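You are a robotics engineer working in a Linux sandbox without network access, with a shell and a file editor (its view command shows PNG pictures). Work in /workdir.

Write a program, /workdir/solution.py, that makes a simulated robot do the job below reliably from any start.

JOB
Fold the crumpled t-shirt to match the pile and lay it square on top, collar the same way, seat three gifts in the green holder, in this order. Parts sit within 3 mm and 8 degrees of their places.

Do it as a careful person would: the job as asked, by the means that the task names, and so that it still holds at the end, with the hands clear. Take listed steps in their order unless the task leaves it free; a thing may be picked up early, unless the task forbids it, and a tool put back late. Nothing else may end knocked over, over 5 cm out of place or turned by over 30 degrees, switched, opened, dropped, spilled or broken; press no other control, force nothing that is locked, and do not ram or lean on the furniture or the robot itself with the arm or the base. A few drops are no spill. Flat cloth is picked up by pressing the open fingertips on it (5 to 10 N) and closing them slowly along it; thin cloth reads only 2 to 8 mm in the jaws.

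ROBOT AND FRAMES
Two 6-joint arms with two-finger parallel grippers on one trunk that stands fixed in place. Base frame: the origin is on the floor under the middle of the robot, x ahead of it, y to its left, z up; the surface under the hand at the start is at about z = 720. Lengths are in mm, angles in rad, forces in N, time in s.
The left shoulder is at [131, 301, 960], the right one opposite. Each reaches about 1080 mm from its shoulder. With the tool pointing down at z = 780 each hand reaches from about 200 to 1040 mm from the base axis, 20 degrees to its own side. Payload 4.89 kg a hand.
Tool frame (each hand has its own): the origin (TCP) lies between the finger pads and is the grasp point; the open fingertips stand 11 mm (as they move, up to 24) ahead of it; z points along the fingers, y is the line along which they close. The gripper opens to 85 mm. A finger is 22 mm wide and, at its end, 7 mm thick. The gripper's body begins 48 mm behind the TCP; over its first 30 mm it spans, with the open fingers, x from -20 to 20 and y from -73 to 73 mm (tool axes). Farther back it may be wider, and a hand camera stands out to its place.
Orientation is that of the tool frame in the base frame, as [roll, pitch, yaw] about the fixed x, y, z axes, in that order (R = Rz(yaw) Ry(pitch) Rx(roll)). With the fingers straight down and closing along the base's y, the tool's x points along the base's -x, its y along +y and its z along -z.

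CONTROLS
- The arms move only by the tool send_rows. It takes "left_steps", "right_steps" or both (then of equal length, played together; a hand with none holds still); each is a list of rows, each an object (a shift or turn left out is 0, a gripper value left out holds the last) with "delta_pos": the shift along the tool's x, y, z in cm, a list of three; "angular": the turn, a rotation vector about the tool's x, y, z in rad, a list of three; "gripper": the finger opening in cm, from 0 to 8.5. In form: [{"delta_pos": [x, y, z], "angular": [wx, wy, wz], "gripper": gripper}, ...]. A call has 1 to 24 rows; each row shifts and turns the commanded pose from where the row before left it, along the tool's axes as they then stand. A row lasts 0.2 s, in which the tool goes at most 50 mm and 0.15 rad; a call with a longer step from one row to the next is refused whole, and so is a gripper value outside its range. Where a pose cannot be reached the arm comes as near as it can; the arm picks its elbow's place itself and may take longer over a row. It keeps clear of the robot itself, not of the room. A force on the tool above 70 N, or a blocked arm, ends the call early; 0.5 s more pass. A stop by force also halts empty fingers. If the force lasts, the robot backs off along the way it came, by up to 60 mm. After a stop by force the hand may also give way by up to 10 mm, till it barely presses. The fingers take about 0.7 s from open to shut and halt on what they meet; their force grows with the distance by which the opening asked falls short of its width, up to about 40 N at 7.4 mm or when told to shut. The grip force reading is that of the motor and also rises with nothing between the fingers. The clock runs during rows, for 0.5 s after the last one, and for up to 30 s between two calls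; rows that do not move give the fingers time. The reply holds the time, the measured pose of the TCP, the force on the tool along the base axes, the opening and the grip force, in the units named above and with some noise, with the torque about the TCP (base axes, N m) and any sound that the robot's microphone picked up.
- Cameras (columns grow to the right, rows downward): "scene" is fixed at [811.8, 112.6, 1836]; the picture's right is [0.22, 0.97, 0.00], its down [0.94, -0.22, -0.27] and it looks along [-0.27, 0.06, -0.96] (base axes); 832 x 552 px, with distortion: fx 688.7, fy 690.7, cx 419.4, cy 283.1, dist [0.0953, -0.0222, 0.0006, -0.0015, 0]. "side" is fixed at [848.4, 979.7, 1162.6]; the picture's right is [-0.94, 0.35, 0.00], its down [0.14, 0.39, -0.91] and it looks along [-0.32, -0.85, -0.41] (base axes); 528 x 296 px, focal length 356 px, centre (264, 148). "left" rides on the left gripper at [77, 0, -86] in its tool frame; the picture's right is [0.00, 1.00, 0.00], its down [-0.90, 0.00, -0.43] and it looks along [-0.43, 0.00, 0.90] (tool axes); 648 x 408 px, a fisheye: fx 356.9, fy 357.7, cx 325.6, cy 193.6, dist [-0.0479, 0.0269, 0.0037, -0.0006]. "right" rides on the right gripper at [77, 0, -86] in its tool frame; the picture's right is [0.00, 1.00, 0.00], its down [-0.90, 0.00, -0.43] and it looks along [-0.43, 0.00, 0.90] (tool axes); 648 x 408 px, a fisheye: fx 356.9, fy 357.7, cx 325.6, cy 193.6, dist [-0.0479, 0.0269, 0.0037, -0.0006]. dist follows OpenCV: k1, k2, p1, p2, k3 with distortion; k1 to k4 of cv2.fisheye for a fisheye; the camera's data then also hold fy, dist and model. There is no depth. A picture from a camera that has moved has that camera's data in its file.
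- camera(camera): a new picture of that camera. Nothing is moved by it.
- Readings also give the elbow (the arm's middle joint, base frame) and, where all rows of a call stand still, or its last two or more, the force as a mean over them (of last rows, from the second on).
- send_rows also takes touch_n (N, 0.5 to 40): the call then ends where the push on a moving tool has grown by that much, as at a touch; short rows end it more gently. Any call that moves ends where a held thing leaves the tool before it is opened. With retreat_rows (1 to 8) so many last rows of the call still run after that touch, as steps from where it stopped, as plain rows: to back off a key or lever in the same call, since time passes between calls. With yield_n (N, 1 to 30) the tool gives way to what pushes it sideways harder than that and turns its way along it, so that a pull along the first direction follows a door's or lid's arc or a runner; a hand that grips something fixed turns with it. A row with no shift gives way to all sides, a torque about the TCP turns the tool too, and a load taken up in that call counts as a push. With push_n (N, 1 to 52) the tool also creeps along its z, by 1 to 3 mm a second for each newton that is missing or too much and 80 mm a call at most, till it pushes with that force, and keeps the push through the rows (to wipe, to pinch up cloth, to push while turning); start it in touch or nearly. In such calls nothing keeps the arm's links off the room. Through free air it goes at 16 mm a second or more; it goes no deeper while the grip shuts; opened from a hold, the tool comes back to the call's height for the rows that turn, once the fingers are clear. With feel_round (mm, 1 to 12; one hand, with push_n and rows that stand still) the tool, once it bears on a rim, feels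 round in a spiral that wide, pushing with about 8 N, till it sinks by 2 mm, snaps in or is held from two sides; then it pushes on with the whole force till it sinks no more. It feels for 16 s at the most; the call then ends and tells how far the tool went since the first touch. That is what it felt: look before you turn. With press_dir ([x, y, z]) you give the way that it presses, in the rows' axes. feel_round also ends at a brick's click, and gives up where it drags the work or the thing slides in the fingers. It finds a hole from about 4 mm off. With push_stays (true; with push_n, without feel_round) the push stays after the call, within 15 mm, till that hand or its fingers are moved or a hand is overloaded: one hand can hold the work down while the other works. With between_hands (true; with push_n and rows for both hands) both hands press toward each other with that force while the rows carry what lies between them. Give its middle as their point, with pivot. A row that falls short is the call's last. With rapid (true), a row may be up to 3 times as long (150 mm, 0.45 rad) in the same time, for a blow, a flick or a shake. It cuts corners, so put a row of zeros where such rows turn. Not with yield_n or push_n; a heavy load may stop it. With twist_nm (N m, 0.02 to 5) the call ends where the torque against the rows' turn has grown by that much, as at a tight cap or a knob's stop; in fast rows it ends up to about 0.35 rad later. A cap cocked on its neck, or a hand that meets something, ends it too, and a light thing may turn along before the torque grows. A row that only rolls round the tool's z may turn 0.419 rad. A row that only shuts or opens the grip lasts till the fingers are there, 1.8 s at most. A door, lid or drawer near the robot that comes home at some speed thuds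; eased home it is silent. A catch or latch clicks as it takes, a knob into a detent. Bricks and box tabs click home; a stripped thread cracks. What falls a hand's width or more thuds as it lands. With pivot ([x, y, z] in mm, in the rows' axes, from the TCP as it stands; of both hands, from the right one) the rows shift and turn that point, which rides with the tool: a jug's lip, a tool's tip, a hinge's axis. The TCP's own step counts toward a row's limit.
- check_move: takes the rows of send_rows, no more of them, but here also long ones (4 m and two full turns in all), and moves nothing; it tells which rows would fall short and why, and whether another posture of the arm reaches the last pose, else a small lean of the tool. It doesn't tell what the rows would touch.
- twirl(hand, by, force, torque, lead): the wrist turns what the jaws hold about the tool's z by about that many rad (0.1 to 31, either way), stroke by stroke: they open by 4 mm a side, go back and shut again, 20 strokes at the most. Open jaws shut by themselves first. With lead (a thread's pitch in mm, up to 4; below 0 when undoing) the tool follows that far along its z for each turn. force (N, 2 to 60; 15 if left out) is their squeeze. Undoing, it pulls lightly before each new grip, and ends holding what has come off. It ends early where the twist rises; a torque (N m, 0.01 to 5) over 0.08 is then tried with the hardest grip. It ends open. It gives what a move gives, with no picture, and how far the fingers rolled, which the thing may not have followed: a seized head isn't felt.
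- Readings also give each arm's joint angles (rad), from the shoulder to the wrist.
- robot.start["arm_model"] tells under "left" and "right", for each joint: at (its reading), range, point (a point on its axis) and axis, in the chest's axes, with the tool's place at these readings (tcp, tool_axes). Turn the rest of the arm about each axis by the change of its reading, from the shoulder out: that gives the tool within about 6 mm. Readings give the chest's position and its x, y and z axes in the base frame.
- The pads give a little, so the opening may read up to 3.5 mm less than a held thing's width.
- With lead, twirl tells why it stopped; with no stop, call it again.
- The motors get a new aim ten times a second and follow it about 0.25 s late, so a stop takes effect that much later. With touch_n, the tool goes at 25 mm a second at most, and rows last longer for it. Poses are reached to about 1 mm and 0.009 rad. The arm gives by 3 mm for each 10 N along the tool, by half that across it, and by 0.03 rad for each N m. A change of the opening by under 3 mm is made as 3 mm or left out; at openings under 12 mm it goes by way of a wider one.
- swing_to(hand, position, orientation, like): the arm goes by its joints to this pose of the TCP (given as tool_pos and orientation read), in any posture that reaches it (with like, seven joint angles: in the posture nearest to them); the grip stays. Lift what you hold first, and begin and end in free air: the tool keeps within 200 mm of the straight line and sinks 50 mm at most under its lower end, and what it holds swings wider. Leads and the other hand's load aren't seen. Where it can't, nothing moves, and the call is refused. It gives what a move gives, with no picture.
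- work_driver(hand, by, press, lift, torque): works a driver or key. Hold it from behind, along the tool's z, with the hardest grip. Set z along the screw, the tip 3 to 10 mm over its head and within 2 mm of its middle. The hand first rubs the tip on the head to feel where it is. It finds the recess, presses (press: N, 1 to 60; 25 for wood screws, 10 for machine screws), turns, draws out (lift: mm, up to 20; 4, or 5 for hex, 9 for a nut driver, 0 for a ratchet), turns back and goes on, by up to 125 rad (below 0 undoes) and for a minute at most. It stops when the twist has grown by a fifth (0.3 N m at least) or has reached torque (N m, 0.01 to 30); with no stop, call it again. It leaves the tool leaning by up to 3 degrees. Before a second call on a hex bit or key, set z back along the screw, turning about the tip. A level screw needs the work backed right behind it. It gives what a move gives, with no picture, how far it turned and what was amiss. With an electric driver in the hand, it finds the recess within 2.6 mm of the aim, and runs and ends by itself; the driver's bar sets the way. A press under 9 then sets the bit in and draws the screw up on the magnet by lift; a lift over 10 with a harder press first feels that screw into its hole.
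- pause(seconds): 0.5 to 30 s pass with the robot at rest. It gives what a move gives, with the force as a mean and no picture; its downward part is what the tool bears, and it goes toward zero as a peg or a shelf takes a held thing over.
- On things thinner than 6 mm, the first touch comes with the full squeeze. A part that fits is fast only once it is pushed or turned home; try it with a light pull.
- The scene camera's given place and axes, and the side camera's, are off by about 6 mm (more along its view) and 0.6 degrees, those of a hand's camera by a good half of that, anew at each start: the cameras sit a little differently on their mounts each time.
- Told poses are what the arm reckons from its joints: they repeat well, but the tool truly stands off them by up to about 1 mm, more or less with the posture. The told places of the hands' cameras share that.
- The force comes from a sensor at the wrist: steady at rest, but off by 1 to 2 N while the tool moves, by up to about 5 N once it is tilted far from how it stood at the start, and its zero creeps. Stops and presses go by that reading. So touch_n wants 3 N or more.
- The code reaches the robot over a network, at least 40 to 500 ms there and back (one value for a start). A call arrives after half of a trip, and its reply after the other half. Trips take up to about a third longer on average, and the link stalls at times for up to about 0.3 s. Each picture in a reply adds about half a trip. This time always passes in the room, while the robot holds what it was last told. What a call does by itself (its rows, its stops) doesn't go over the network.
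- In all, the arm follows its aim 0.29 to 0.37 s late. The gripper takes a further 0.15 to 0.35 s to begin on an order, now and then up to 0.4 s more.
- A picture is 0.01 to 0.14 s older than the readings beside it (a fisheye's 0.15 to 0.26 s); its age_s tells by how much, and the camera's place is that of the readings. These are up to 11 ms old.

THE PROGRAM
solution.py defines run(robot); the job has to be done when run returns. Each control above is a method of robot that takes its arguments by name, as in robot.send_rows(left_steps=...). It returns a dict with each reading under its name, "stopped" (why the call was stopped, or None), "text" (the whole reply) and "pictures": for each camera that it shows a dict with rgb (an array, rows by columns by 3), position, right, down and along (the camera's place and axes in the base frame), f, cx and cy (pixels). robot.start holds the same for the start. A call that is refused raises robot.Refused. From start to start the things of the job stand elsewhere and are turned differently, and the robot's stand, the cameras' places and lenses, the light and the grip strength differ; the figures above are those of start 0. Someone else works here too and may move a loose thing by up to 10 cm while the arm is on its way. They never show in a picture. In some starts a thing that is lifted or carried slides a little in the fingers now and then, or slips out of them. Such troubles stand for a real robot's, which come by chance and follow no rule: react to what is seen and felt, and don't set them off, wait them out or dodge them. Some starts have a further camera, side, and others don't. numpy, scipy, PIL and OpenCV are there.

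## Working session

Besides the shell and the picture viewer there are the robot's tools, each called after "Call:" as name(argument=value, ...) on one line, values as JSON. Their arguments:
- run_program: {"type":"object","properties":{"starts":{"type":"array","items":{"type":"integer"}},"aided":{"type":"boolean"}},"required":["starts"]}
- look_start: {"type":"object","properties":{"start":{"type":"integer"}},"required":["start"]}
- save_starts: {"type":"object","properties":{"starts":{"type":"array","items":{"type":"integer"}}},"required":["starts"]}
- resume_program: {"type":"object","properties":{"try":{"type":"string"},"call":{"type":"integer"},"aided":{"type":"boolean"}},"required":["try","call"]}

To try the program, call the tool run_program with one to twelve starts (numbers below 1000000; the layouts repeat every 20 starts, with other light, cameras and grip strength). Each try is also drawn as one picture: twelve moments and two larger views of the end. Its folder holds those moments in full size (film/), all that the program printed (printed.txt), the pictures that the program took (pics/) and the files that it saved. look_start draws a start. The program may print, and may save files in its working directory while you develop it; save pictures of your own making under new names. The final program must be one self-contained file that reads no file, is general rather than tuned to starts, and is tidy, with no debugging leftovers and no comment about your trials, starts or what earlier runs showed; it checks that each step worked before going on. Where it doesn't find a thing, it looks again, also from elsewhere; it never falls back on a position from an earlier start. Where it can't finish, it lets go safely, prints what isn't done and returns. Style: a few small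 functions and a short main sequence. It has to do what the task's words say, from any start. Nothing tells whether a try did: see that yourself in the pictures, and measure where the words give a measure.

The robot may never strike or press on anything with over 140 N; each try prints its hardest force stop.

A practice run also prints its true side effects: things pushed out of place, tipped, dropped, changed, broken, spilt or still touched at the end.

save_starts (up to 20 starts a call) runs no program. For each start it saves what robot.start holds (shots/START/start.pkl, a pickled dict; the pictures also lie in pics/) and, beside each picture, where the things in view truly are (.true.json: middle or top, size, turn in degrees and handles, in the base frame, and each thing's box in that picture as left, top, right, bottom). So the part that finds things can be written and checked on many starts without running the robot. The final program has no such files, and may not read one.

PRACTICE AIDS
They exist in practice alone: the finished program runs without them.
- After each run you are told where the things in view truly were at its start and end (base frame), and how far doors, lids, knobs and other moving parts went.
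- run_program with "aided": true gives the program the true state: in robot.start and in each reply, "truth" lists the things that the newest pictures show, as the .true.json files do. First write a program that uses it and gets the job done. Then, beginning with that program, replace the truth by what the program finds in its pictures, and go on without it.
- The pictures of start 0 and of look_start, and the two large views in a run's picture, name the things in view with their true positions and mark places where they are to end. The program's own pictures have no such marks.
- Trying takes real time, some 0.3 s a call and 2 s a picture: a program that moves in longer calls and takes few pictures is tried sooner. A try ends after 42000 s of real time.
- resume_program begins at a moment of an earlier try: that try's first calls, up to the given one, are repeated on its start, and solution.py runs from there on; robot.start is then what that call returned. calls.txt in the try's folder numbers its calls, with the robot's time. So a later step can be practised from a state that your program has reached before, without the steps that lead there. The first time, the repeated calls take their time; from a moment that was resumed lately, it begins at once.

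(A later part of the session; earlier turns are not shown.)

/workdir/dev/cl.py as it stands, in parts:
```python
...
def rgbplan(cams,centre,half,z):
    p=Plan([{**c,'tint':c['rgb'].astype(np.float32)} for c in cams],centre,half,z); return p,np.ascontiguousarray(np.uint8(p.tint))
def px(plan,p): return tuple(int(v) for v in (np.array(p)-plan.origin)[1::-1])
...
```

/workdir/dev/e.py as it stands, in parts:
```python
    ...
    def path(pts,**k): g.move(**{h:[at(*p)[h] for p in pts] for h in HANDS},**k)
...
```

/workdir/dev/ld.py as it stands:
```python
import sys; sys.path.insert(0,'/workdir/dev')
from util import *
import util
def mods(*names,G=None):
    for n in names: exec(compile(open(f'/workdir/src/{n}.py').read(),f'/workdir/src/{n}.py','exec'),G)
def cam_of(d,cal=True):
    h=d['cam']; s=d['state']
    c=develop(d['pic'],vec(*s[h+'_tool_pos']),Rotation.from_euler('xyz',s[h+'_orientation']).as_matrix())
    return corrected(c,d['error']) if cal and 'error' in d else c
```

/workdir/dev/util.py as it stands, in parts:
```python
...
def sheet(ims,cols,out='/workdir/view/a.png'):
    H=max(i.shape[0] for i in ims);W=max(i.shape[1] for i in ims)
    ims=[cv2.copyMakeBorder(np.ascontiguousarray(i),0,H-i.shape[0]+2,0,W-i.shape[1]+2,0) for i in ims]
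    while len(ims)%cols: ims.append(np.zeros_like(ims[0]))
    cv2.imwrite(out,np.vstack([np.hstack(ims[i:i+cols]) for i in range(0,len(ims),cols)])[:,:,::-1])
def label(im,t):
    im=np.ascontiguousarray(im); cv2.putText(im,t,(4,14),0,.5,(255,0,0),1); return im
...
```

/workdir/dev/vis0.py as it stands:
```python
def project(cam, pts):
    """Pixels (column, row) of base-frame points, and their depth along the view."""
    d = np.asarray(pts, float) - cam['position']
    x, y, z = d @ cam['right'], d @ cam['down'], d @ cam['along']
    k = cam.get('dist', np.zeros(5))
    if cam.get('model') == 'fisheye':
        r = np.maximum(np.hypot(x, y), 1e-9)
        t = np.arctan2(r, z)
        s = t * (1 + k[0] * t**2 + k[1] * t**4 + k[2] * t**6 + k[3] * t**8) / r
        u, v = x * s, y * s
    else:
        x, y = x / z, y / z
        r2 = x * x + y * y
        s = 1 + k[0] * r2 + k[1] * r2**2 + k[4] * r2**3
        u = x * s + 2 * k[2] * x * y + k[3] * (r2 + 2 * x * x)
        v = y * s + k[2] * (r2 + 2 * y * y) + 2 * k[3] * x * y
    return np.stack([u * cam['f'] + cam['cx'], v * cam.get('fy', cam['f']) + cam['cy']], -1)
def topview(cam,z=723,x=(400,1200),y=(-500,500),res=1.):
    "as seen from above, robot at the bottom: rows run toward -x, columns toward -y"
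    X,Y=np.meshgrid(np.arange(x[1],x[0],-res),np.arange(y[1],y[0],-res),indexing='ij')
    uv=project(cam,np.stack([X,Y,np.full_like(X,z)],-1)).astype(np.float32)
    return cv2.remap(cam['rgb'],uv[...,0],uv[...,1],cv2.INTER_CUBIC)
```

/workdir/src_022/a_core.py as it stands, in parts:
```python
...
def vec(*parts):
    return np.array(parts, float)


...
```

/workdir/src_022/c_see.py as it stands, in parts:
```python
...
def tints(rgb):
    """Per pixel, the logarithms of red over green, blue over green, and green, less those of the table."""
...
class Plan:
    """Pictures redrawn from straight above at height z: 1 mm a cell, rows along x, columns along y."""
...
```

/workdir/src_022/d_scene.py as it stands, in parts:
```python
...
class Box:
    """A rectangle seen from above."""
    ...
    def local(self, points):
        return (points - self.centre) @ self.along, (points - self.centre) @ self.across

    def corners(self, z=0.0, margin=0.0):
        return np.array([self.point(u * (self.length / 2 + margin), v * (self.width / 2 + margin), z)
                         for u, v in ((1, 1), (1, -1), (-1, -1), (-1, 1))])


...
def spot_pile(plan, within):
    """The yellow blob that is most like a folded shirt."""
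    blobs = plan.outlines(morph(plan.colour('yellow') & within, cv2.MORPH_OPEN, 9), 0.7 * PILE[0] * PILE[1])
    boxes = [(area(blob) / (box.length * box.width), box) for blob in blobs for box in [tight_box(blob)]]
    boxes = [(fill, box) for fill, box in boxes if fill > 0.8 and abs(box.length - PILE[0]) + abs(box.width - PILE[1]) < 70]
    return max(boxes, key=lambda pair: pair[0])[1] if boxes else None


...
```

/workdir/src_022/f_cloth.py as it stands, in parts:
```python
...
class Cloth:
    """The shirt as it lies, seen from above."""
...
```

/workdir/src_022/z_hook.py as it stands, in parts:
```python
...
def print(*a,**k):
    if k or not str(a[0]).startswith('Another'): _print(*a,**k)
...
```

Call:
run_program(starts=[2000,2001,2002,2003,2005,2007,2009,2011,2013,2015,2017,2019])

```text
start 2000: the program ran to its end; ended at 1344 s after 632 calls; force stops 0; side effects: none; picture: runs/023_start2000/film.png
truly, at the start (base frame, mm): yellow t-shirt middle [757.0, 105.0, 742.0], its own corners (two of the hem, then the upper outer ends) [[706.0, 82.0, 723.0], [761.0, 111.0, 722.0], [790.0, 44.0, 721.0], [713.0, 221.0, 721.0]], the middle of its top edge [803.0, 141.0, 722.0], 22% lying open; toothbrush case middle [598.0, 380.0, 739.0], turned 86.0 degrees; toothpaste middle [723.0, 502.0, 742.0], turned 99.0 degrees; sticker roll middle [590.0, -321.0, 738.0], turned 52.0 degrees; gift board middle [740.0, 472.0, 724.0], turned -90.0 degrees; gift holder middle [820.0, 472.0, 735.0], turned -90.0 degrees
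truly, at the end (base frame, mm): yellow t-shirt middle [813.0, -243.0, 784.0], its own corners (two of the hem, then the upper outer ends) [[887.0, -211.0, 774.0], [871.0, -325.0, 781.0], [894.0, -266.0, 771.0], [861.0, -198.0, 791.0]], the middle of its top edge [935.0, -245.0, 768.0], 29% lying open; toothbrush case middle [850.0, 472.0, 744.0], turned 90.0 degrees; toothpaste middle [792.0, 504.0, 747.0], turned 90.0 degrees; sticker roll middle [792.0, 411.0, 746.0], turned 48.0 degrees; gift board middle [740.0, 472.0, 724.0], turned -90.0 degrees
truly, parts that move: sliding glass door slides from 0 (shut) to 1150 (open) mm: 1150 at the start, 1150 to 1150 on the way, 1150 at the end
Another try at the shirt: it does not lie neatly on the pile
Another try at the shirt: the fingers did not catch the cloth
Another try at the shirt: the shirt does not hang by a corner
Another try at the shirt: the shirt does not lie flat on its front
Another try at the shirt: the shirt does not lie flat on its front
Another try at the shirt: it does not lie neatly on the pile

start 2001: the program ran to its end; ended at 402 s after 218 calls; force stops 0; side effects: none; picture: runs/023_start2001/film.png
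truly, at the start (base frame, mm): yellow t-shirt middle [657.0, -95.0, 742.0], its own corners (two of the hem, then the upper outer ends) [[606.0, -118.0, 723.0], [661.0, -89.0, 722.0], [689.0, -156.0, 721.0], [613.0, 21.0, 721.0]], the middle of its top edge [702.0, -59.0, 722.0], 22% lying open; toothbrush case middle [494.0, 244.0, 739.0], turned -91.0 degrees; toothpaste middle [588.0, 321.0, 742.0], turned 13.0 degrees; sticker roll middle [489.0, -342.0, 741.0], turned -156.0 degrees; gift board middle [640.0, 272.0, 724.0], turned -90.0 degrees; gift holder middle [720.0, 272.0, 735.0], turned -90.0 degrees; folded yellow t-shirt middle [694.0, -423.0, 759.0], turned -85.0 degrees; folded yellow t-shirt middle [694.0, -416.0, 738.0], turned -87.0 degrees; t-shirt board middle [646.0, -423.0, 724.0], turned -86.0 degrees
truly, at the end (base frame, mm): yellow t-shirt middle [687.0, -429.0, 785.0], its own corners (two of the hem, then the upper outer ends) [[743.0, -400.0, 778.0], [754.0, -453.0, 777.0], [734.0, -512.0, 770.0], [746.0, -385.0, 777.0]], the middle of its top edge [810.0, -424.0, 769.0], 29% lying open; toothbrush case middle [750.0, 272.0, 744.0], turned -90.0 degrees; toothpaste middle [692.0, 305.0, 747.0], turned -90.0 degrees; sticker roll middle [691.0, 212.0, 746.0], turned 113.0 degrees; folded yellow t-shirt middle [694.0, -423.0, 759.0], turned -85.0 degrees; t-shirt board middle [646.0, -423.0, 724.0], turned -86.0 degrees; folded yellow t-shirt middle [694.0, -416.0, 738.0], turned -87.0 degrees
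truly, parts that move: sliding glass door slides from 0 (shut) to 1150 (open) mm: 1150 at the start, 1150 to 1150 on the way, 1150 at the end

start 2002: the program ran to its end; ended at 422 s after 220 calls; force stops 0; side effects: none; picture: runs/023_start2002/film.png
truly, at the start (base frame, mm): yellow t-shirt middle [707.0, -45.0, 742.0], its own corners (two of the hem, then the upper outer ends) [[656.0, -68.0, 723.0], [711.0, -39.0, 722.0], [740.0, -106.0, 721.0], [663.0, 71.0, 721.0]], the middle of its top edge [752.0, -9.0, 722.0], 22% lying open; toothbrush case middle [580.0, 322.0, 739.0], turned -90.0 degrees; toothpaste middle [513.0, 248.0, 734.0], turned -99.0 degrees; sticker roll middle [540.0, -294.0, 741.0], turned -86.0 degrees; gift board middle [690.0, 322.0, 724.0], turned -90.0 degrees; gift holder middle [770.0, 322.0, 735.0], turned -90.0 degrees; folded yellow t-shirt middle [765.0, -328.0, 759.0], turned -77.0 degrees; folded yellow t-shirt middle [764.0, -318.0, 738.0], turned -80.0 degrees; t-shirt board middle [718.0, -334.0, 724.0], turned -78.0 degrees
truly, at the end (base frame, mm): yellow t-shirt middle [754.0, -329.0, 784.0], its own corners (two of the hem, then the upper outer ends) [[808.0, -276.0, 780.0], [812.0, -336.0, 774.0], [832.0, -350.0, 771.0], [826.0, -309.0, 786.0]], the middle of its top edge [875.0, -308.0, 771.0], 28% lying open; toothbrush case middle [795.0, 320.0, 744.0], turned -87.0 degrees; toothpaste middle [736.0, 350.0, 747.0], turned -88.0 degrees; sticker roll middle [740.0, 256.0, 746.0], turned -173.0 degrees; gift board middle [685.0, 314.0, 724.0], turned -87.0 degrees
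truly, parts that move: sliding glass door slides from 0 (shut) to 1150 (open) mm: 1150 at the start, 1150 to 1150 on the way, 1150 at the end

start 2003: the program ran to its end; ended at 407 s after 229 calls; force stops 0; side effects: none; picture: runs/023_start2003/film.png
truly, at the start (base frame, mm): yellow t-shirt middle [707.0, 5.0, 742.0], its own corners (two of the hem, then the upper outer ends) [[656.0, -18.0, 723.0], [711.0, 11.0, 722.0], [740.0, -56.0, 721.0], [663.0, 121.0, 721.0]], the middle of its top edge [753.0, 41.0, 722.0], 22% lying open; toothbrush case middle [520.0, 326.0, 736.0], turned -110.0 degrees; toothpaste middle [645.0, 372.0, 742.0], turned -90.0 degrees; sticker roll middle [602.0, -353.0, 741.0], turned 119.0 degrees; gift board middle [690.0, 372.0, 724.0], turned -90.0 degrees; gift holder middle [770.0, 372.0, 735.0], turned -90.0 degrees; t-shirt board middle [765.0, -290.0, 724.0], turned -89.0 degrees; folded yellow t-shirt middle [813.0, -292.0, 759.0], turned -88.0 degrees; folded yellow t-shirt middle [811.0, -288.0, 738.0], turned -91.0 degrees
truly, at the end (base frame, mm): yellow t-shirt middle [807.0, -288.0, 784.0], its own corners (two of the hem, then the upper outer ends) [[865.0, -264.0, 774.0], [864.0, -309.0, 773.0], [872.0, -337.0, 771.0], [870.0, -248.0, 774.0]], the middle of its top edge [929.0, -283.0, 770.0], 28% lying open; toothbrush case middle [800.0, 371.0, 744.0], turned -90.0 degrees; toothpaste middle [741.0, 405.0, 747.0], turned -90.0 degrees; sticker roll middle [742.0, 312.0, 746.0], turned 119.0 degrees; gift board middle [690.0, 372.0, 724.0], turned -90.0 degrees
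truly, parts that move: sliding glass door slides from 0 (shut) to 1150 (open) mm: 1150 at the start, 1150 to 1150 on the way, 1150 at the end

start 2005: the program ran to its end; ended at 429 s after 193 calls; force stops 0; side effects: none; picture: runs/023_start2005/film.png
truly, at the start (base frame, mm): yellow t-shirt middle [657.0, 105.0, 742.0], its own corners (two of the hem, then the upper outer ends) [[606.0, 82.0, 723.0], [661.0, 111.0, 722.0], [690.0, 44.0, 721.0], [613.0, 221.0, 721.0]], the middle of its top edge [703.0, 141.0, 722.0], 22% lying open; toothbrush case middle [476.0, 464.0, 737.0], turned -117.0 degrees; toothpaste middle [595.0, 472.0, 742.0], turned -90.0 degrees; sticker roll middle [602.0, -194.0, 741.0], turned 124.0 degrees; gift board middle [640.0, 472.0, 724.0], turned -90.0 degrees; gift holder middle [720.0, 472.0, 735.0], turned -90.0 degrees
truly, at the end (base frame, mm): yellow t-shirt middle [789.0, -230.0, 784.0], its own corners (two of the hem, then the upper outer ends) [[858.0, -198.0, 775.0], [844.0, -260.0, 781.0], [862.0, -259.0, 772.0], [858.0, -177.0, 775.0]], the middle of its top edge [912.0, -233.0, 771.0], 28% lying open; toothbrush case middle [750.0, 471.0, 744.0], turned -90.0 degrees; toothpaste middle [692.0, 504.0, 747.0], turned -90.0 degrees; sticker roll middle [693.0, 412.0, 746.0], turned 35.0 degrees; gift board middle [640.0, 472.0, 724.0], turned -90.0 degrees; gift holder middle [720.0, 472.0, 735.0], turned -90.0 degrees
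truly, parts that move: sliding glass door slides from 0 (shut) to 1150 (open) mm: 1150 at the start, 1150 to 1150 on the way, 1150 at the end

start 2007: the program ran to its end; ended at 434 s after 211 calls; force stops 0; side effects: none; picture: runs/023_start2007/film.png
truly, at the start (base frame, mm): yellow t-shirt middle [757.0, -45.0, 742.0], its own corners (two of the hem, then the upper outer ends) [[706.0, -68.0, 723.0], [761.0, -39.0, 722.0], [790.0, -106.0, 721.0], [713.0, 71.0, 721.0]], the middle of its top edge [802.0, -9.0, 722.0], 22% lying open; toothbrush case middle [603.0, 328.0, 739.0], turned 108.0 degrees; toothpaste middle [695.0, 322.0, 742.0], turned -90.0 degrees; sticker roll middle [635.0, -287.0, 741.0], turned -2.0 degrees; gift board middle [740.0, 322.0, 724.0], turned -90.0 degrees; gift holder middle [820.0, 322.0, 735.0], turned -90.0 degrees
truly, at the end (base frame, mm): yellow t-shirt middle [845.0, -358.0, 786.0], its own corners (two of the hem, then the upper outer ends) [[907.0, -308.0, 779.0], [903.0, -374.0, 771.0], [913.0, -391.0, 770.0], [911.0, -303.0, 779.0]], the middle of its top edge [966.0, -331.0, 770.0], 28% lying open; toothbrush case middle [851.0, 322.0, 744.0], turned 90.0 degrees; toothpaste middle [793.0, 355.0, 747.0], turned -90.0 degrees; sticker roll middle [793.0, 262.0, 746.0], turned -4.0 degrees; gift board middle [740.0, 322.0, 724.0], turned -90.0 degrees
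truly, parts that move: sliding glass door slides from 0 (shut) to 1150 (open) mm: 1150 at the start, 1150 to 1150 on the way, 1150 at the end

start 2009: the program ran to its end; ended at 400 s after 227 calls; force stops 0; side effects: none; picture: runs/023_start2009/film.png
truly, at the start (base frame, mm): yellow t-shirt middle [707.0, -45.0, 742.0], its own corners (two of the hem, then the upper outer ends) [[656.0, -68.0, 723.0], [711.0, -39.0, 722.0], [740.0, -106.0, 721.0], [663.0, 71.0, 721.0]], the middle of its top edge [752.0, -9.0, 722.0], 22% lying open; toothbrush case middle [558.0, 394.0, 739.0], turned -12.0 degrees; toothpaste middle [668.0, 365.0, 742.0], turned 88.0 degrees; sticker roll middle [598.0, -293.0, 741.0], turned 2.0 degrees; gift board middle [690.0, 322.0, 724.0], turned -90.0 degrees
truly, at the end (base frame, mm): yellow t-shirt middle [783.0, -328.0, 786.0], its own corners (two of the hem, then the upper outer ends) [[846.0, -307.0, 774.0], [841.0, -360.0, 780.0], [842.0, -351.0, 787.0], [851.0, -284.0, 773.0]], the middle of its top edge [902.0, -339.0, 771.0], 28% lying open; toothbrush case middle [801.0, 321.0, 744.0], turned -90.0 degrees; toothpaste middle [742.0, 354.0, 747.0], turned 91.0 degrees; sticker roll middle [743.0, 261.0, 746.0], turned 5.0 degrees; gift board middle [690.0, 322.0, 724.0], turned -90.0 degrees
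truly, parts that move: sliding glass door slides from 0 (shut) to 1150 (open) mm: 1150 at the start, 1150 to 1150 on the way, 1150 at the end

start 2011: the program ran to its end; ended at 471 s after 259 calls; force stops 0; side effects: none; picture: runs/023_start2011/film.png
truly, at the start (base frame, mm): yellow t-shirt middle [757.0, -95.0, 742.0], its own corners (two of the hem, then the upper outer ends) [[706.0, -118.0, 723.0], [761.0, -89.0, 722.0], [789.0, -156.0, 721.0], [713.0, 21.0, 721.0]], the middle of its top edge [802.0, -59.0, 722.0], 22% lying open; toothbrush case middle [562.0, 295.0, 732.0], turned -93.0 degrees; toothpaste middle [695.0, 272.0, 742.0], turned -90.0 degrees; sticker roll middle [553.0, -352.0, 737.0], turned 41.0 degrees; gift board middle [740.0, 272.0, 724.0], turned -90.0 degrees
truly, at the end (base frame, mm): yellow t-shirt middle [774.0, -436.0, 787.0], its own corners (two of the hem, then the upper outer ends) [[836.0, -406.0, 778.0], [819.0, -447.0, 776.0], [824.0, -470.0, 776.0], [835.0, -373.0, 774.0]], the middle of its top edge [898.0, -433.0, 771.0], 26% lying open; toothbrush case middle [851.0, 271.0, 744.0], turned -90.0 degrees; toothpaste middle [792.0, 305.0, 747.0], turned -90.0 degrees; sticker roll middle [792.0, 212.0, 746.0], turned 41.0 degrees; folded yellow t-shirt middle [788.0, -445.0, 759.0], turned -89.0 degrees; t-shirt board middle [740.0, -442.0, 724.0], turned -90.0 degrees; folded yellow t-shirt middle [786.0, -442.0, 738.0], turned -91.0 degrees
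truly, parts that move: sliding glass door slides from 0 (shut) to 1150 (open) mm: 1150 at the start, 1150 to 1150 on the way, 1150 at the end

start 2013: the program ran to its end; ended at 454 s after 230 calls; force stops 0; side effects: none; picture: runs/023_start2013/film.png
truly, at the start (base frame, mm): yellow t-shirt middle [757.0, 5.0, 742.0], its own corners (two of the hem, then the upper outer ends) [[706.0, -18.0, 723.0], [761.0, 11.0, 722.0], [790.0, -56.0, 721.0], [713.0, 121.0, 721.0]], the middle of its top edge [803.0, 41.0, 722.0], 22% lying open; toothbrush case middle [583.0, 347.0, 738.0], turned -116.0 degrees; toothpaste middle [708.0, 392.0, 742.0], turned -70.0 degrees; sticker roll middle [633.0, -420.0, 741.0], turned 32.0 degrees; gift board middle [740.0, 372.0, 724.0], turned -90.0 degrees; gift holder middle [820.0, 372.0, 735.0], turned -90.0 degrees; folded yellow t-shirt middle [801.0, -281.0, 759.0], turned -70.0 degrees; t-shirt board middle [754.0, -294.0, 724.0], turned -71.0 degrees; folded yellow t-shirt middle [798.0, -277.0, 738.0], turned -72.0 degrees
truly, at the end (base frame, mm): yellow t-shirt middle [787.0, -281.0, 785.0], its own corners (two of the hem, then the upper outer ends) [[843.0, -226.0, 774.0], [860.0, -286.0, 774.0], [859.0, -284.0, 783.0], [833.0, -215.0, 782.0]], the middle of its top edge [896.0, -232.0, 771.0], 27% lying open; toothbrush case middle [850.0, 372.0, 744.0], turned -89.0 degrees; toothpaste middle [792.0, 404.0, 747.0], turned -90.0 degrees; sticker roll middle [792.0, 311.0, 746.0], turned 33.0 degrees; gift board middle [740.0, 372.0, 724.0], turned -90.0 degrees
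truly, parts that move: sliding glass door slides from 0 (shut) to 1150 (open) mm: 1150 at the start, 1150 to 1150 on the way, 1150 at the end

start 2015: the program ran to its end; ended at 498 s after 223 calls; force stops 0; side effects: none; picture: runs/023_start2015/film.png
truly, at the start (base frame, mm): yellow t-shirt middle [757.0, 5.0, 742.0], its own corners (two of the hem, then the upper outer ends) [[706.0, -18.0, 723.0], [761.0, 11.0, 722.0], [790.0, -56.0, 721.0], [713.0, 121.0, 721.0]], the middle of its top edge [803.0, 41.0, 722.0], 22% lying open; toothbrush case middle [602.0, 399.0, 739.0], turned -139.0 degrees; toothpaste middle [695.0, 372.0, 742.0], turned -90.0 degrees; sticker roll middle [608.0, -427.0, 741.0], turned -153.0 degrees; gift board middle [740.0, 372.0, 724.0], turned -90.0 degrees; gift holder middle [820.0, 372.0, 735.0], turned -90.0 degrees
truly, at the end (base frame, mm): yellow t-shirt middle [790.0, -317.0, 784.0], its own corners (two of the hem, then the upper outer ends) [[858.0, -296.0, 775.0], [854.0, -338.0, 774.0], [854.0, -365.0, 788.0], [856.0, -260.0, 777.0]], the middle of its top edge [903.0, -288.0, 772.0], 28% lying open; toothbrush case middle [850.0, 371.0, 744.0], turned 90.0 degrees; toothpaste middle [793.0, 405.0, 747.0], turned -90.0 degrees; sticker roll middle [793.0, 311.0, 746.0], turned -154.0 degrees; gift board middle [740.0, 372.0, 724.0], turned -90.0 degrees; t-shirt board middle [755.0, -320.0, 724.0], turned -83.0 degrees; folded yellow t-shirt middle [803.0, -317.0, 759.0], turned -82.0 degrees
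truly, parts that move: sliding glass door slides from 0 (shut) to 1150 (open) mm: 1150 at the start, 1150 to 1150 on the way, 1150 at the end

start 2017: the program ran to its end; ended at 410 s after 237 calls; force stops 0; side effects: none; picture: runs/023_start2017/film.png
truly, at the start (base frame, mm): yellow t-shirt middle [657.0, -95.0, 742.0], its own corners (two of the hem, then the upper outer ends) [[606.0, -118.0, 723.0], [661.0, -89.0, 722.0], [689.0, -156.0, 721.0], [613.0, 21.0, 721.0]], the middle of its top edge [702.0, -59.0, 722.0], 22% lying open; toothbrush case middle [530.0, 272.0, 739.0], turned -90.0 degrees; toothpaste middle [595.0, 272.0, 742.0], turned -90.0 degrees; sticker roll middle [563.0, -315.0, 737.0], turned -159.0 degrees; gift board middle [640.0, 272.0, 724.0], turned -90.0 degrees; gift holder middle [720.0, 272.0, 735.0], turned -90.0 degrees; folded yellow t-shirt middle [757.0, -454.0, 759.0], turned -93.0 degrees
truly, at the end (base frame, mm): yellow t-shirt middle [744.0, -447.0, 785.0], its own corners (two of the hem, then the upper outer ends) [[808.0, -417.0, 777.0], [797.0, -454.0, 772.0], [784.0, -482.0, 788.0], [812.0, -419.0, 775.0]], the middle of its top edge [863.0, -454.0, 771.0], 28% lying open; toothbrush case middle [750.0, 272.0, 744.0], turned -90.0 degrees; toothpaste middle [693.0, 305.0, 747.0], turned -90.0 degrees; sticker roll middle [693.0, 213.0, 746.0], turned -75.0 degrees; t-shirt board middle [709.0, -448.0, 724.0], turned -94.0 degrees
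truly, parts that move: sliding glass door slides from 0 (shut) to 1150 (open) mm: 1150 at the start, 1150 to 1150 on the way, 1150 at the end

start 2019: the program ran to its end; ended at 809 s after 424 calls; force stops 0; side effects: none; picture: runs/023_start2019/film.png
truly, at the start (base frame, mm): yellow t-shirt middle [757.0, -95.0, 742.0], its own corners (two of the hem, then the upper outer ends) [[706.0, -118.0, 723.0], [761.0, -89.0, 722.0], [789.0, -156.0, 721.0], [713.0, 21.0, 721.0]], the middle of its top edge [802.0, -59.0, 722.0], 22% lying open; toothbrush case middle [596.0, 292.0, 739.0], turned -47.0 degrees; toothpaste middle [695.0, 272.0, 742.0], turned -90.0 degrees; sticker roll middle [642.0, -380.0, 741.0], turned 49.0 degrees; gift board middle [740.0, 272.0, 724.0], turned -90.0 degrees; gift holder middle [820.0, 272.0, 735.0], turned -90.0 degrees; t-shirt board middle [807.0, -362.0, 724.0], turned -80.0 degrees; folded yellow t-shirt middle [854.0, -356.0, 759.0], turned -79.0 degrees; folded yellow t-shirt middle [854.0, -347.0, 738.0], turned -81.0 degrees
truly, at the end (base frame, mm): yellow t-shirt middle [841.0, -359.0, 785.0], its own corners (two of the hem, then the upper outer ends) [[911.0, -327.0, 777.0], [914.0, -384.0, 776.0], [912.0, -393.0, 783.0], [895.0, -301.0, 782.0]], the middle of its top edge [954.0, -320.0, 771.0], 27% lying open; toothbrush case middle [864.0, 279.0, 744.0], turned -84.0 degrees; toothpaste middle [802.0, 305.0, 747.0], turned -84.0 degrees; sticker roll middle [812.0, 213.0, 746.0], turned 51.0 degrees
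truly, parts that move: sliding glass door slides from 0 (shut) to 1150 (open) mm: 1150 at the start, 1150 to 1150 on the way, 1150 at the end
Another try at the shirt: it does not lie neatly on the pile
Another try at the shirt: the shirt does not lie flat on its front
Another try at the shirt: the shirt does not hang by a corner
Another try at the sticker roll: a motion was stopped: stopped in row 5 (right hand): the held thing left the tool; the commanded pose is now the measured one
```

```bash
cd /workdir && cat runs/023_start2001/pics/$(ls runs/023_start2001/pics | grep right.json | tail -1); ls runs/023_start2001 runs/023_start2001/film; cat dev/util.py | head -30; cat > dev/tops2.py <<'E'
exec(open('/workdir/dev/cl.py').read())
import json
def load(f):
    j=json.load(open(f[:-3]+'json')); j=j.get('camera',j) if isinstance(j.get('camera'),dict) else j
    c={k:(np.array(v,float) if isinstance(v,list) else v) for k,v in j.items()}; c['rgb']=np.ascontiguousarray(cv2.imread(f)[...,::-1])
    c['tint']=tints(c['rgb']); c['clear']=np.ones(c['rgb'].shape[:2],np.float32); return c
ims=[]
for run in sorted(sum([glob.glob(f'/workdir/runs/{a}_start*') for a in sys.argv[1:]],[])):
    pile=None; res=[]
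    for f in sorted(glob.glob(run+'/pics/*_right.png'))[7:]:
        j=json.load(open(f[:-3]+'json')); p=np.array(j['position']); a=np.array(j['along']); r=np.array(j['right']); d=np.array(j['down'])
        Rt=np.linalg.solve(np.array([[0,1,0],[-.9,0,-.43],[-.43,0,.9]]),np.array([r,d,a])).T; w=Rt@vec(-.24,0,.97)
        if abs((p+420*w)[2]-762)<4 and (p+420*w)[1]<-100:
            c=load(f); plan=Plan([c],p+420*w,200,762); pile=spot_pile(plan,plan.seen) or pile
        elif abs((p+470*w)[2]-780)<4 and pile and np.linalg.norm((p+470*w-pile.centre)[:2])<20:
            c=load(f); cloth=Cloth(Plan([c],pile.centre,200,780)); u,v=pile.local(cloth.outline); lu,lv=np.mean(pile.local(cloth.logo),axis=1)
            res.append((c,pile,f"beyond pile (229x189): far {u.max()-114.5:.0f} near {-u.min()-114.5:.0f} left {v.max()-94.5:.0f} right {-v.min()-94.5:.0f} | logo {lu:.0f} {lv:.0f}"))
    for k,(c,pile,txt) in enumerate(res):
        print(run[-4:],'final' if k==len(res)-1 else 'rejected',txt)
        plan,im=rgbplan([c],pile.centre,150,780); im=np.ascontiguousarray(im[::-1,::-1]); q=Box(pile.centre,pile.yaw,229,189).corners()
        cv2.polylines(im,[np.int32([[300-x for x in px(plan,p)] for p in q])],True,(0,0,255),1)
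        ims.append(label(im,run[-4:]+('' if k==len(res)-1 else ' rejected')))
sheet(ims,5)
E
python dev/tops2.py 023
```

```text
{"position": [708.6, -514.6, 1379.7], "right": [-0.9999, 0.0013, -0.0162], "down": [-0.0059, 0.9009, 0.434], "along": [0.0151, 0.434, -0.9007], "f": 356.9, "cx": 325.6, "cy": 193.6, "fy": 357.7, "dist": [-0.0479, 0.0269, 0.0037, -0.0006], "model": "fisheye", "age_s": 0.234}runs/023_start2001:
calls.txt
film
film.png
pics
printed.txt
solution.py

runs/023_start2001/film:
00_0s.png
01_23s.png
02_40s.png
03_67s.png
04_93s.png
05_112s.png
06_146s.png
07_174s.png
08_219s.png
09_275s.png
10_324s.png
11_402s.png
import json,glob,numpy as np,cv2,pickle,os,sys
exec(open('/workdir/dev/vis0.py').read())
def load(f):
    f=f[:-4] if f.endswith('.png') else f
    c=json.load(open(f+'.json')); c={k:(np.array(v) if isinstance(v,list) else v) for k,v in c.items()}
    c['rgb']=cv2.imread(f+'.png')[:,:,::-1].copy(); return c
def grid(im,x,y,res,step=50):
    im=np.ascontiguousarray(im)
    for X in range(int(np.ceil(x[0]/step))*step,int(x[1]),step):
        for Y in range(int(np.ceil(y[0]/step))*step,int(y[1]),step):
            cv2.drawMarker(im,(int((y[1]-Y)/res),int((x[1]-X)/res)),(255,0,0),cv2.MARKER_CROSS,5)
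        if X%100==0: cv2.putText(im,str(X),(0,int((x[1]-X)/res)+4),0,.4,(255,255,255))
    for Y in range(int(np.ceil(y[0]/100))*100,int(y[1]),100): cv2.putText(im,str(Y),(int((y[1]-Y)/res)-12,im.shape[0]-4),0,.4,(255,255,255))
    return im
def sheet(ims,cols,out='/workdir/view/a.png'):
    H=max(i.shape[0] for i in ims);W=max(i.shape[1] for i in ims)
    ims=[cv2.copyMakeBorder(np.ascontiguousarray(i),0,H-i.shape[0]+2,0,W-i.shape[1]+2,0) for i in ims]
    while len(ims)%cols: ims.append(np.zeros_like(ims[0]))
    cv2.imwrite(out,np.vstack([np.hstack(ims[i:i+cols]) for i in range(0,len(ims),cols)])[:,:,::-1])
def label(im,t):
    im=np.ascontiguousarray(im); cv2.putText(im,t,(4,14),0,.5,(255,0,0),1); return im
def pk(run,name): return pickle.load(open(f'/workdir/runs/{run}/p_{name}.pkl','rb'))
def pn(run,n): return pickle.load(open(f'/workdir/runs/{run}/p_{n:03d}.pkl','rb'))
def pics(run,who=None):
    out=[]
    for f in sorted(glob.glob(f'/workdir/runs/{run}/p_[0-9]*.pkl')):
        d=pickle.load(open(f,'rb')); d['n']=int(f[-7:-4])
        if who is None or who in d['who']: out.append(d)
    return out
2000 rejected beyond pile (229x189): far 3 near -3 left -7 right 22 | logo 24 -3
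2000 rejected beyond pile (229x189): far 3 near 1 left -5 right 20 | logo 19 -8
2000 final beyond pile (229x189): far 7 near 4 left -7 right 13 | logo 33 -5
2001 final beyond pile (229x189): far 4 near -5 left -7 right 13 | logo 25 -10
2002 final beyond pile (229x189): far 6 near 7 left 0 right 7 | logo 23 -6
2003 final beyond pile (229x189): far 4 near -4 left 2 right -1 | logo 27 1
2005 final beyond pile (229x189): far 1 near 2 left -8 right 12 | logo 21 -11
2007 final beyond pile (229x189): far 3 near 1 left -1 right 1 | logo 25 1
2009 final beyond pile (229x189): far 4 near -4 left -9 right 15 | logo 28 -14
2011 final beyond pile (229x189): far 3 near 2 left 6 right -7 | logo 21 4
2013 final beyond pile (229x189): far 1 near 8 left 6 right -7 | logo 18 3
2015 final beyond pile (229x189): far 3 near 7 left 11 right -6 | logo 14 8
2017 final beyond pile (229x189): far 2 near 3 left 10 right -7 | logo 20 -1
2019 rejected beyond pile (229x189): far 3 near -4 left -1 right 15 | logo 20 -28
2019 final beyond pile (229x189): far 1 near -1 left 5 right -2 | logo 11 7
```

View /workdir/view/a.png

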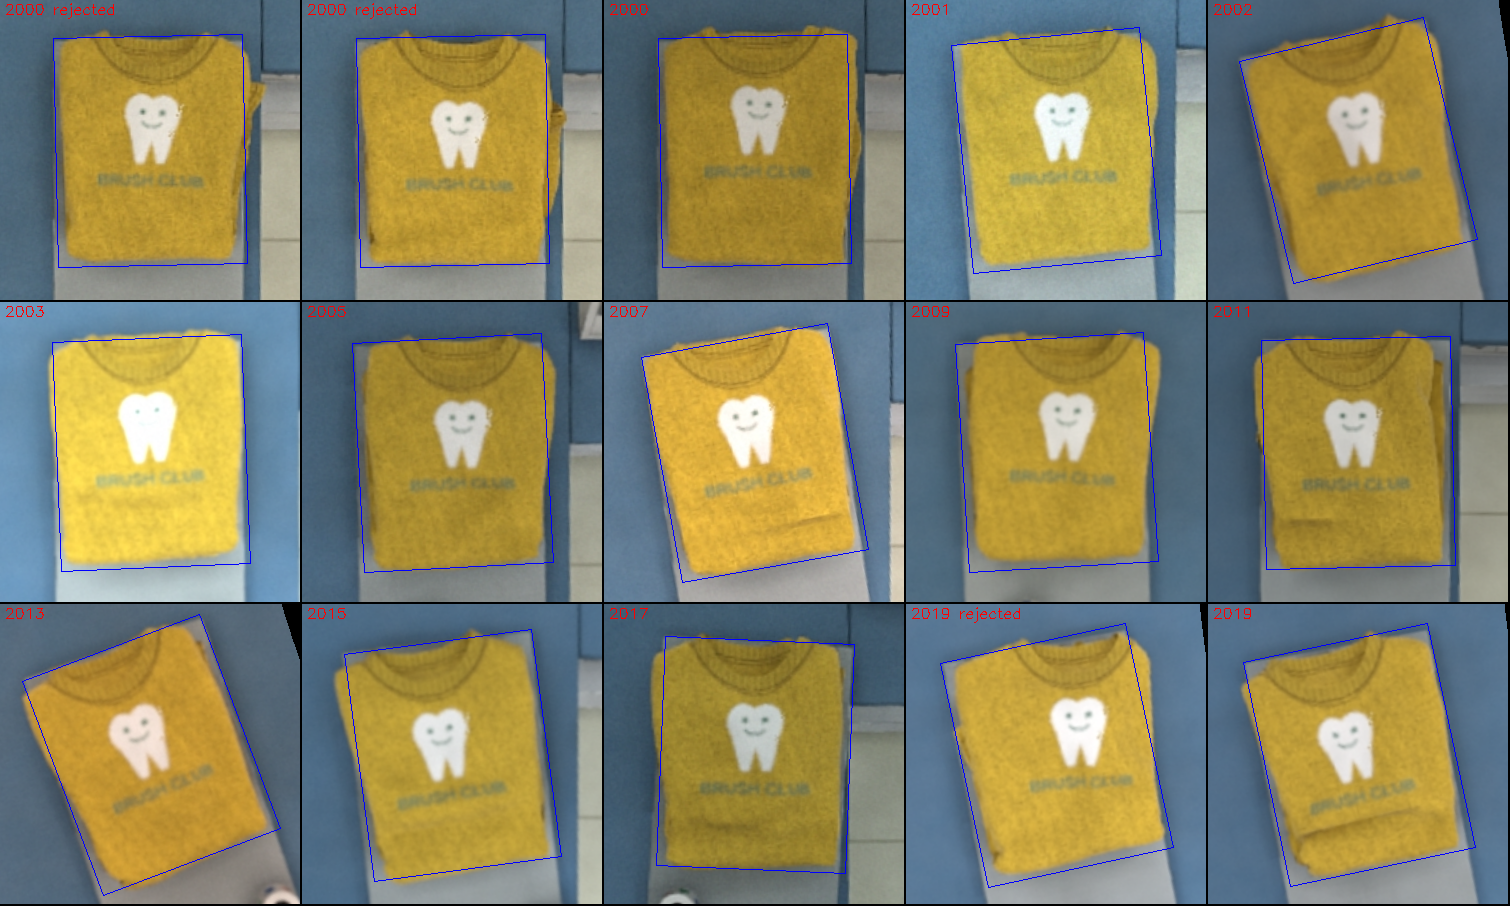

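```bash
cd /workdir && cat > dev/story2.py <<'E'
exec(open('/workdir/dev/cl.py').read())
run=f'/workdir/runs/{sys.argv[1]}'; cx,cy=map(float,sys.argv[2:4]); lo,hi=map(int,sys.argv[4:6]); size=int(sys.argv[6]) if len(sys.argv)>6 else 220
ims=[]
for f in sorted(glob.glob(run+'/pics/*_left.png')):
    n=int(os.path.basename(f)[:3]); g=run+f'/pics/{n+1:03d}_right.png'
    if lo<=n<=hi and os.path.exists(g):
        cs=[{**load(x),'clear':np.ones((408,648),np.float32)} for x in (f,g)]
        if abs(cs[0]['position'][2]-1240)>70: continue
        plan,im=rgbplan(cs,vec(cx,cy),290,724); ims.append(label(cv2.resize(im[::-1,::-1],(size,size),interpolation=cv2.INTER_AREA),str(n)))
sheet(ims,8)
E
python dev/story2.py 023_start2000 770 115 20 600; grep -n 'stack\|find_packet\|measure_pile' runs/022_start508/log.txt | head -14 | cut -c1-200
```

```text
29:#28 _b/measure_pile/from_above T53 c50.0  R[813 -287 1080] F[0 -0 0] w85.2 g0
30:#29 _b/measure_pile/from_above CAM right | 706 -68 723 | 761 -39 722 | 790 -106 721 | 713 71 721 | n 802 -9 722 o0.22 top785
47:#44 do_shirt/fold_and_stack/open_out/take_ends/survey T89 c85.5  L[779 183 1138] F[-0 0 -1] w85.2 g0 R[778 -154 1138] F[-0 -0 -0] w85.2 g0
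48:#45 do_shirt/fold_and_stack/open_out/take_ends/survey CAM left | 706 -68 723 | 761 -39 722 | 790 -106 721 | 713 71 721 | n 802 -9 722 o0.22 top785
49:#46 do_shirt/fold_and_stack/open_out/take_ends/survey CAM right | 706 -68 723 | 761 -39 722 | 790 -106 721 | 713 71 721 | n 802 -9 722 o0.22 top785
50:#47 do_shirt/fold_and_stack/open_out/take_ends/park T95 c89.9  R[538 -480 1081] F[0 0 0] w85.2 g0
51:#48 do_shirt/fold_and_stack/open_out/take_ends/pinch T98 c92.6  L[703 68 779] F[-0 0 -1] w25.9 g0
52:#49 do_shirt/fold_and_stack/open_out/take_ends/pinch T121 c95.2  L[705 67 748] F[0 0 0] w25.9 g0
53:#50 do_shirt/fold_and_stack/open_out/take_ends/pinch T201 c98.8  L[706 66 746] F[0 -2 6] w2.4 g46
54:#51 do_shirt/fold_and_stack/open_out/take_ends/carry T248 c102.2  L[796 -116 1320] F[-1 1 -0] w1.9 g46
55:#52 do_shirt/fold_and_stack/open_out/take_ends/carry T294 c105.7  L[658 200 1053] F[1 -1 -1] w1.9 g45
56:#53 do_shirt/fold_and_stack/open_out/take_ends/survey T329 c108.5  R[787 -97 1012] F[-0 -0 0] w85.2 g0
57:#54 do_shirt/fold_and_stack/open_out/take_ends/survey CAM right | 747 115 726 | 689 -89 722 | 803 6 721 | 661 201 1028 | n 672 190 777 o0.31 top1036
59:#55 do_shirt/fold_and_stack/open_out/take_ends/pinch T376 c112.1  R[737 -89 778] F[-1 -0 -0] w32.4 g0
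```

View /workdir/view/a.png

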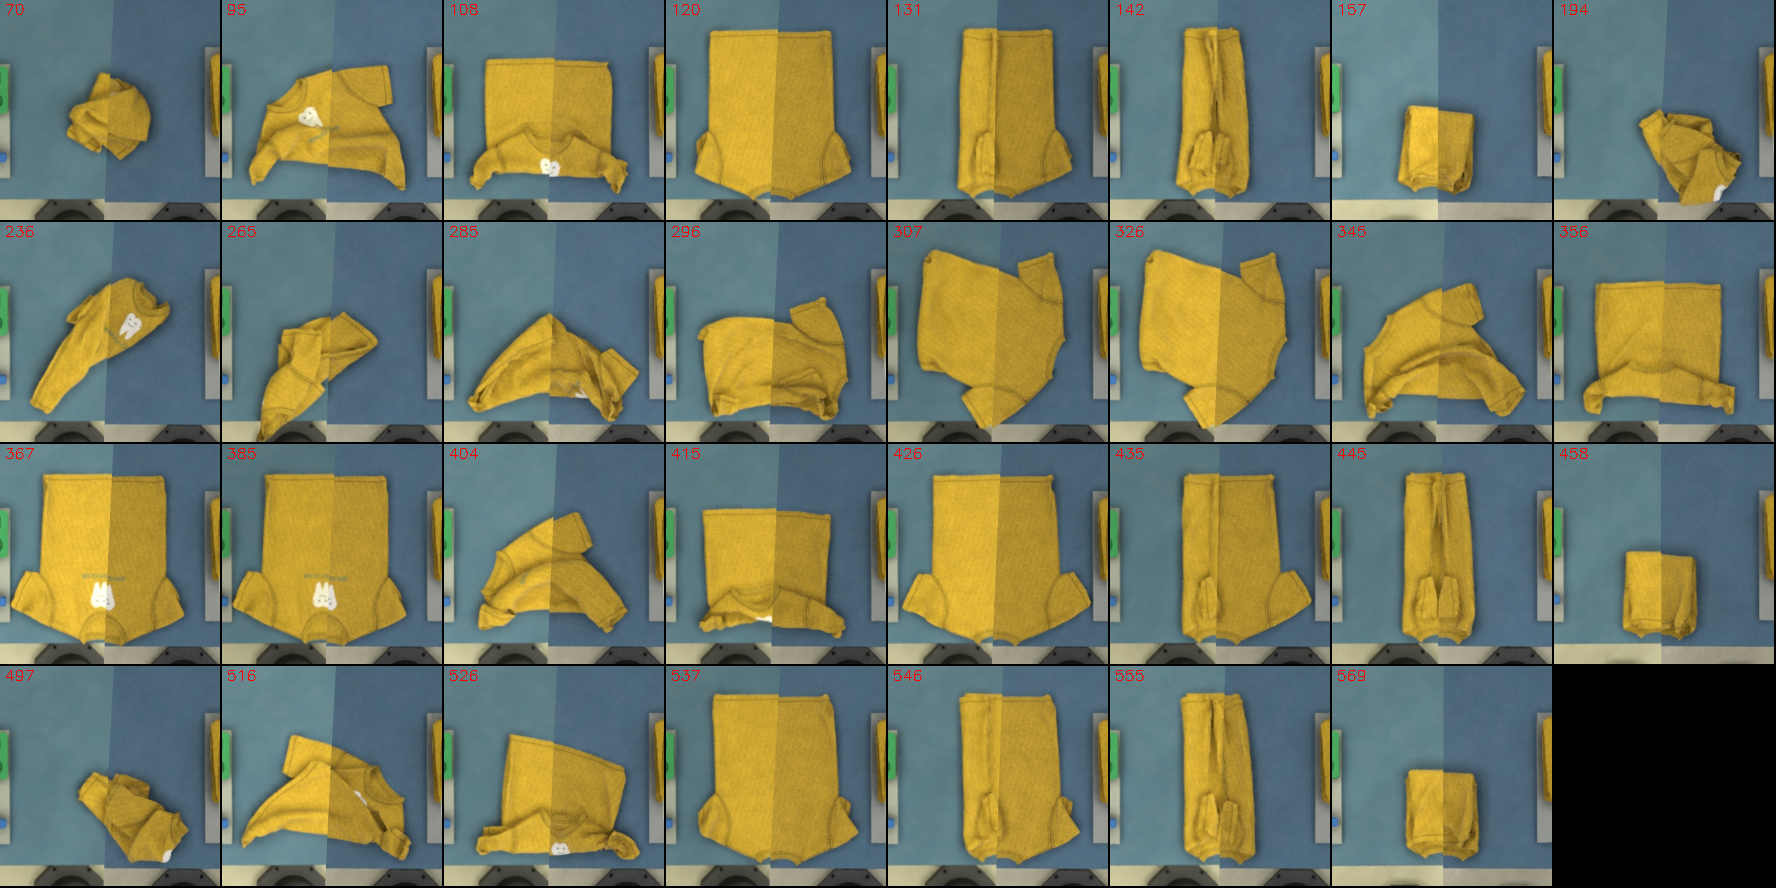

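```bash
cd /workdir && cat > dev/t1.py <<'E'
exec(open('/workdir/dev/cl.py').read())
ims=[]
for run,ns in (('023_start2000',(142,157,445,458,555,569)),):
  for n in ns:
    c={**load(f'/workdir/runs/{run}/pics/{n+1:03d}_right.png'),'clear':np.ones((408,648),np.float32)}
    cx=900 if n in(142,445,555) else 660
    plan,im=rgbplan([c],vec(cx,115),130,730); ims.append(label(cv2.resize(im[::-1,::-1],(300,300),interpolation=cv2.INTER_CUBIC),str(n)))
sheet(ims,6)
E
python dev/t1.py; grep -h 'fold_half\|hem hands' runs/022_start480/log.txt runs/022_start504/log.txt | cut -c1-200 | sed 's/do_shirt.fold_and_stack.//'; grep -h 'tuck_in.*CAM right\|find_packet.*CAM right' runs/022_start480/log.txt runs/022_start504/log.txt | sed 's/do_shirt.fold_and_stack.//'
```

```text
hem hands 106.0
#103 fold_half/fold/pinch T1209 c223.1  L[969 192 781] F[1 0 -1] w32.4 g0 R[961 68 780] F[-0 -0 0] w31.6 g0
#104 fold_half/fold/pinch T1228 c225.7  L[971 190 750] F[1 0 2] w32.4 g0 R[962 68 750] F[0 -1 3] w31.6 g0
#105 fold_half/fold/pinch T1273 c228.7  L[956 187 750] F[3 1 6] w3.1 g38 R[961 76 750] F[0 0 6] w2.9 g38
#106 fold_half/fold/carry T1331 c232.3  L[794 180 865] F[2 -0 -1] w3.1 g39 R[800 77 875] F[0 0 -0] w2.4 g39
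#107 fold_half/fold/carry T1392 c236.0  L[590 180 768] F[2 -0 -1] w3.1 g39 R[576 74 769] F[0 -0 0] w2.4 g39
#108 fold_half/fold/release T1426 c237.8  L[590 180 768] F[2 -0 -1] w18.0 g0 R[576 73 768] F[1 -0 0] w18.4 g0
#109 fold_half/fold/release T1453 c239.8  L[560 181 828] F[1 1 -2] w24.0 g0 R[546 74 828] F[0 -0 -0] w24.4 g0
hem hands 95.0
#92 fold_half/fold/pinch T1136 c172.2  L[968 109 781] F[1 -0 -0] w32.6 g0 R[970 -7 782] F[-0 -1 0] w31.8 g0
#93 fold_half/fold/pinch T1146 c174.5  L[968 107 750] F[1 0 -0] w32.6 g0 R[970 -8 750] F[1 -0 2] w31.8 g1
#94 fold_half/fold/pinch T1171 c176.4  L[954 102 748] F[2 1 8] w2.2 g43 R[959 -1 750] F[1 -2 6] w1.5 g43
#95 fold_half/fold/carry T1239 c181.0  L[595 94 765] F[1 -0 0] w2.2 g43 R[588 3 765] F[-0 -0 0] w1.5 g43
#96 fold_half/fold/release T1259 c182.5  L[596 94 765] F[1 -0 0] w18.5 g0 R[588 2 764] F[0 0 0] w18.5 g0
#97 fold_half/fold/release T1274 c184.3  L[565 95 825] F[-1 -0 -1] w24.4 g0 R[558 2 824] F[0 1 -1] w24.4 g0
#102 tuck_in/survey CAM right | 970 135 739 | 964 113 739 | 624 84 740 | 622 162 752 | n 554 128 722 o0.49 top753
#115 find_packet/survey CAM right | 591 127 726 | 592 56 737 | 625 85 739 | 624 160 739 | n 557 129 722 o0.27 top765
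#91 tuck_in/survey CAM right | 967 57 737 | 961 32 748 | 628 -10 742 | 619 72 737 | n 556 38 722 o0.47 top752
#103 find_packet/survey CAM right | 605 46 731 | 617 22 744 | 629 -13 737 | 617 69 733 | n 557 37 722 o0.27 top771
```

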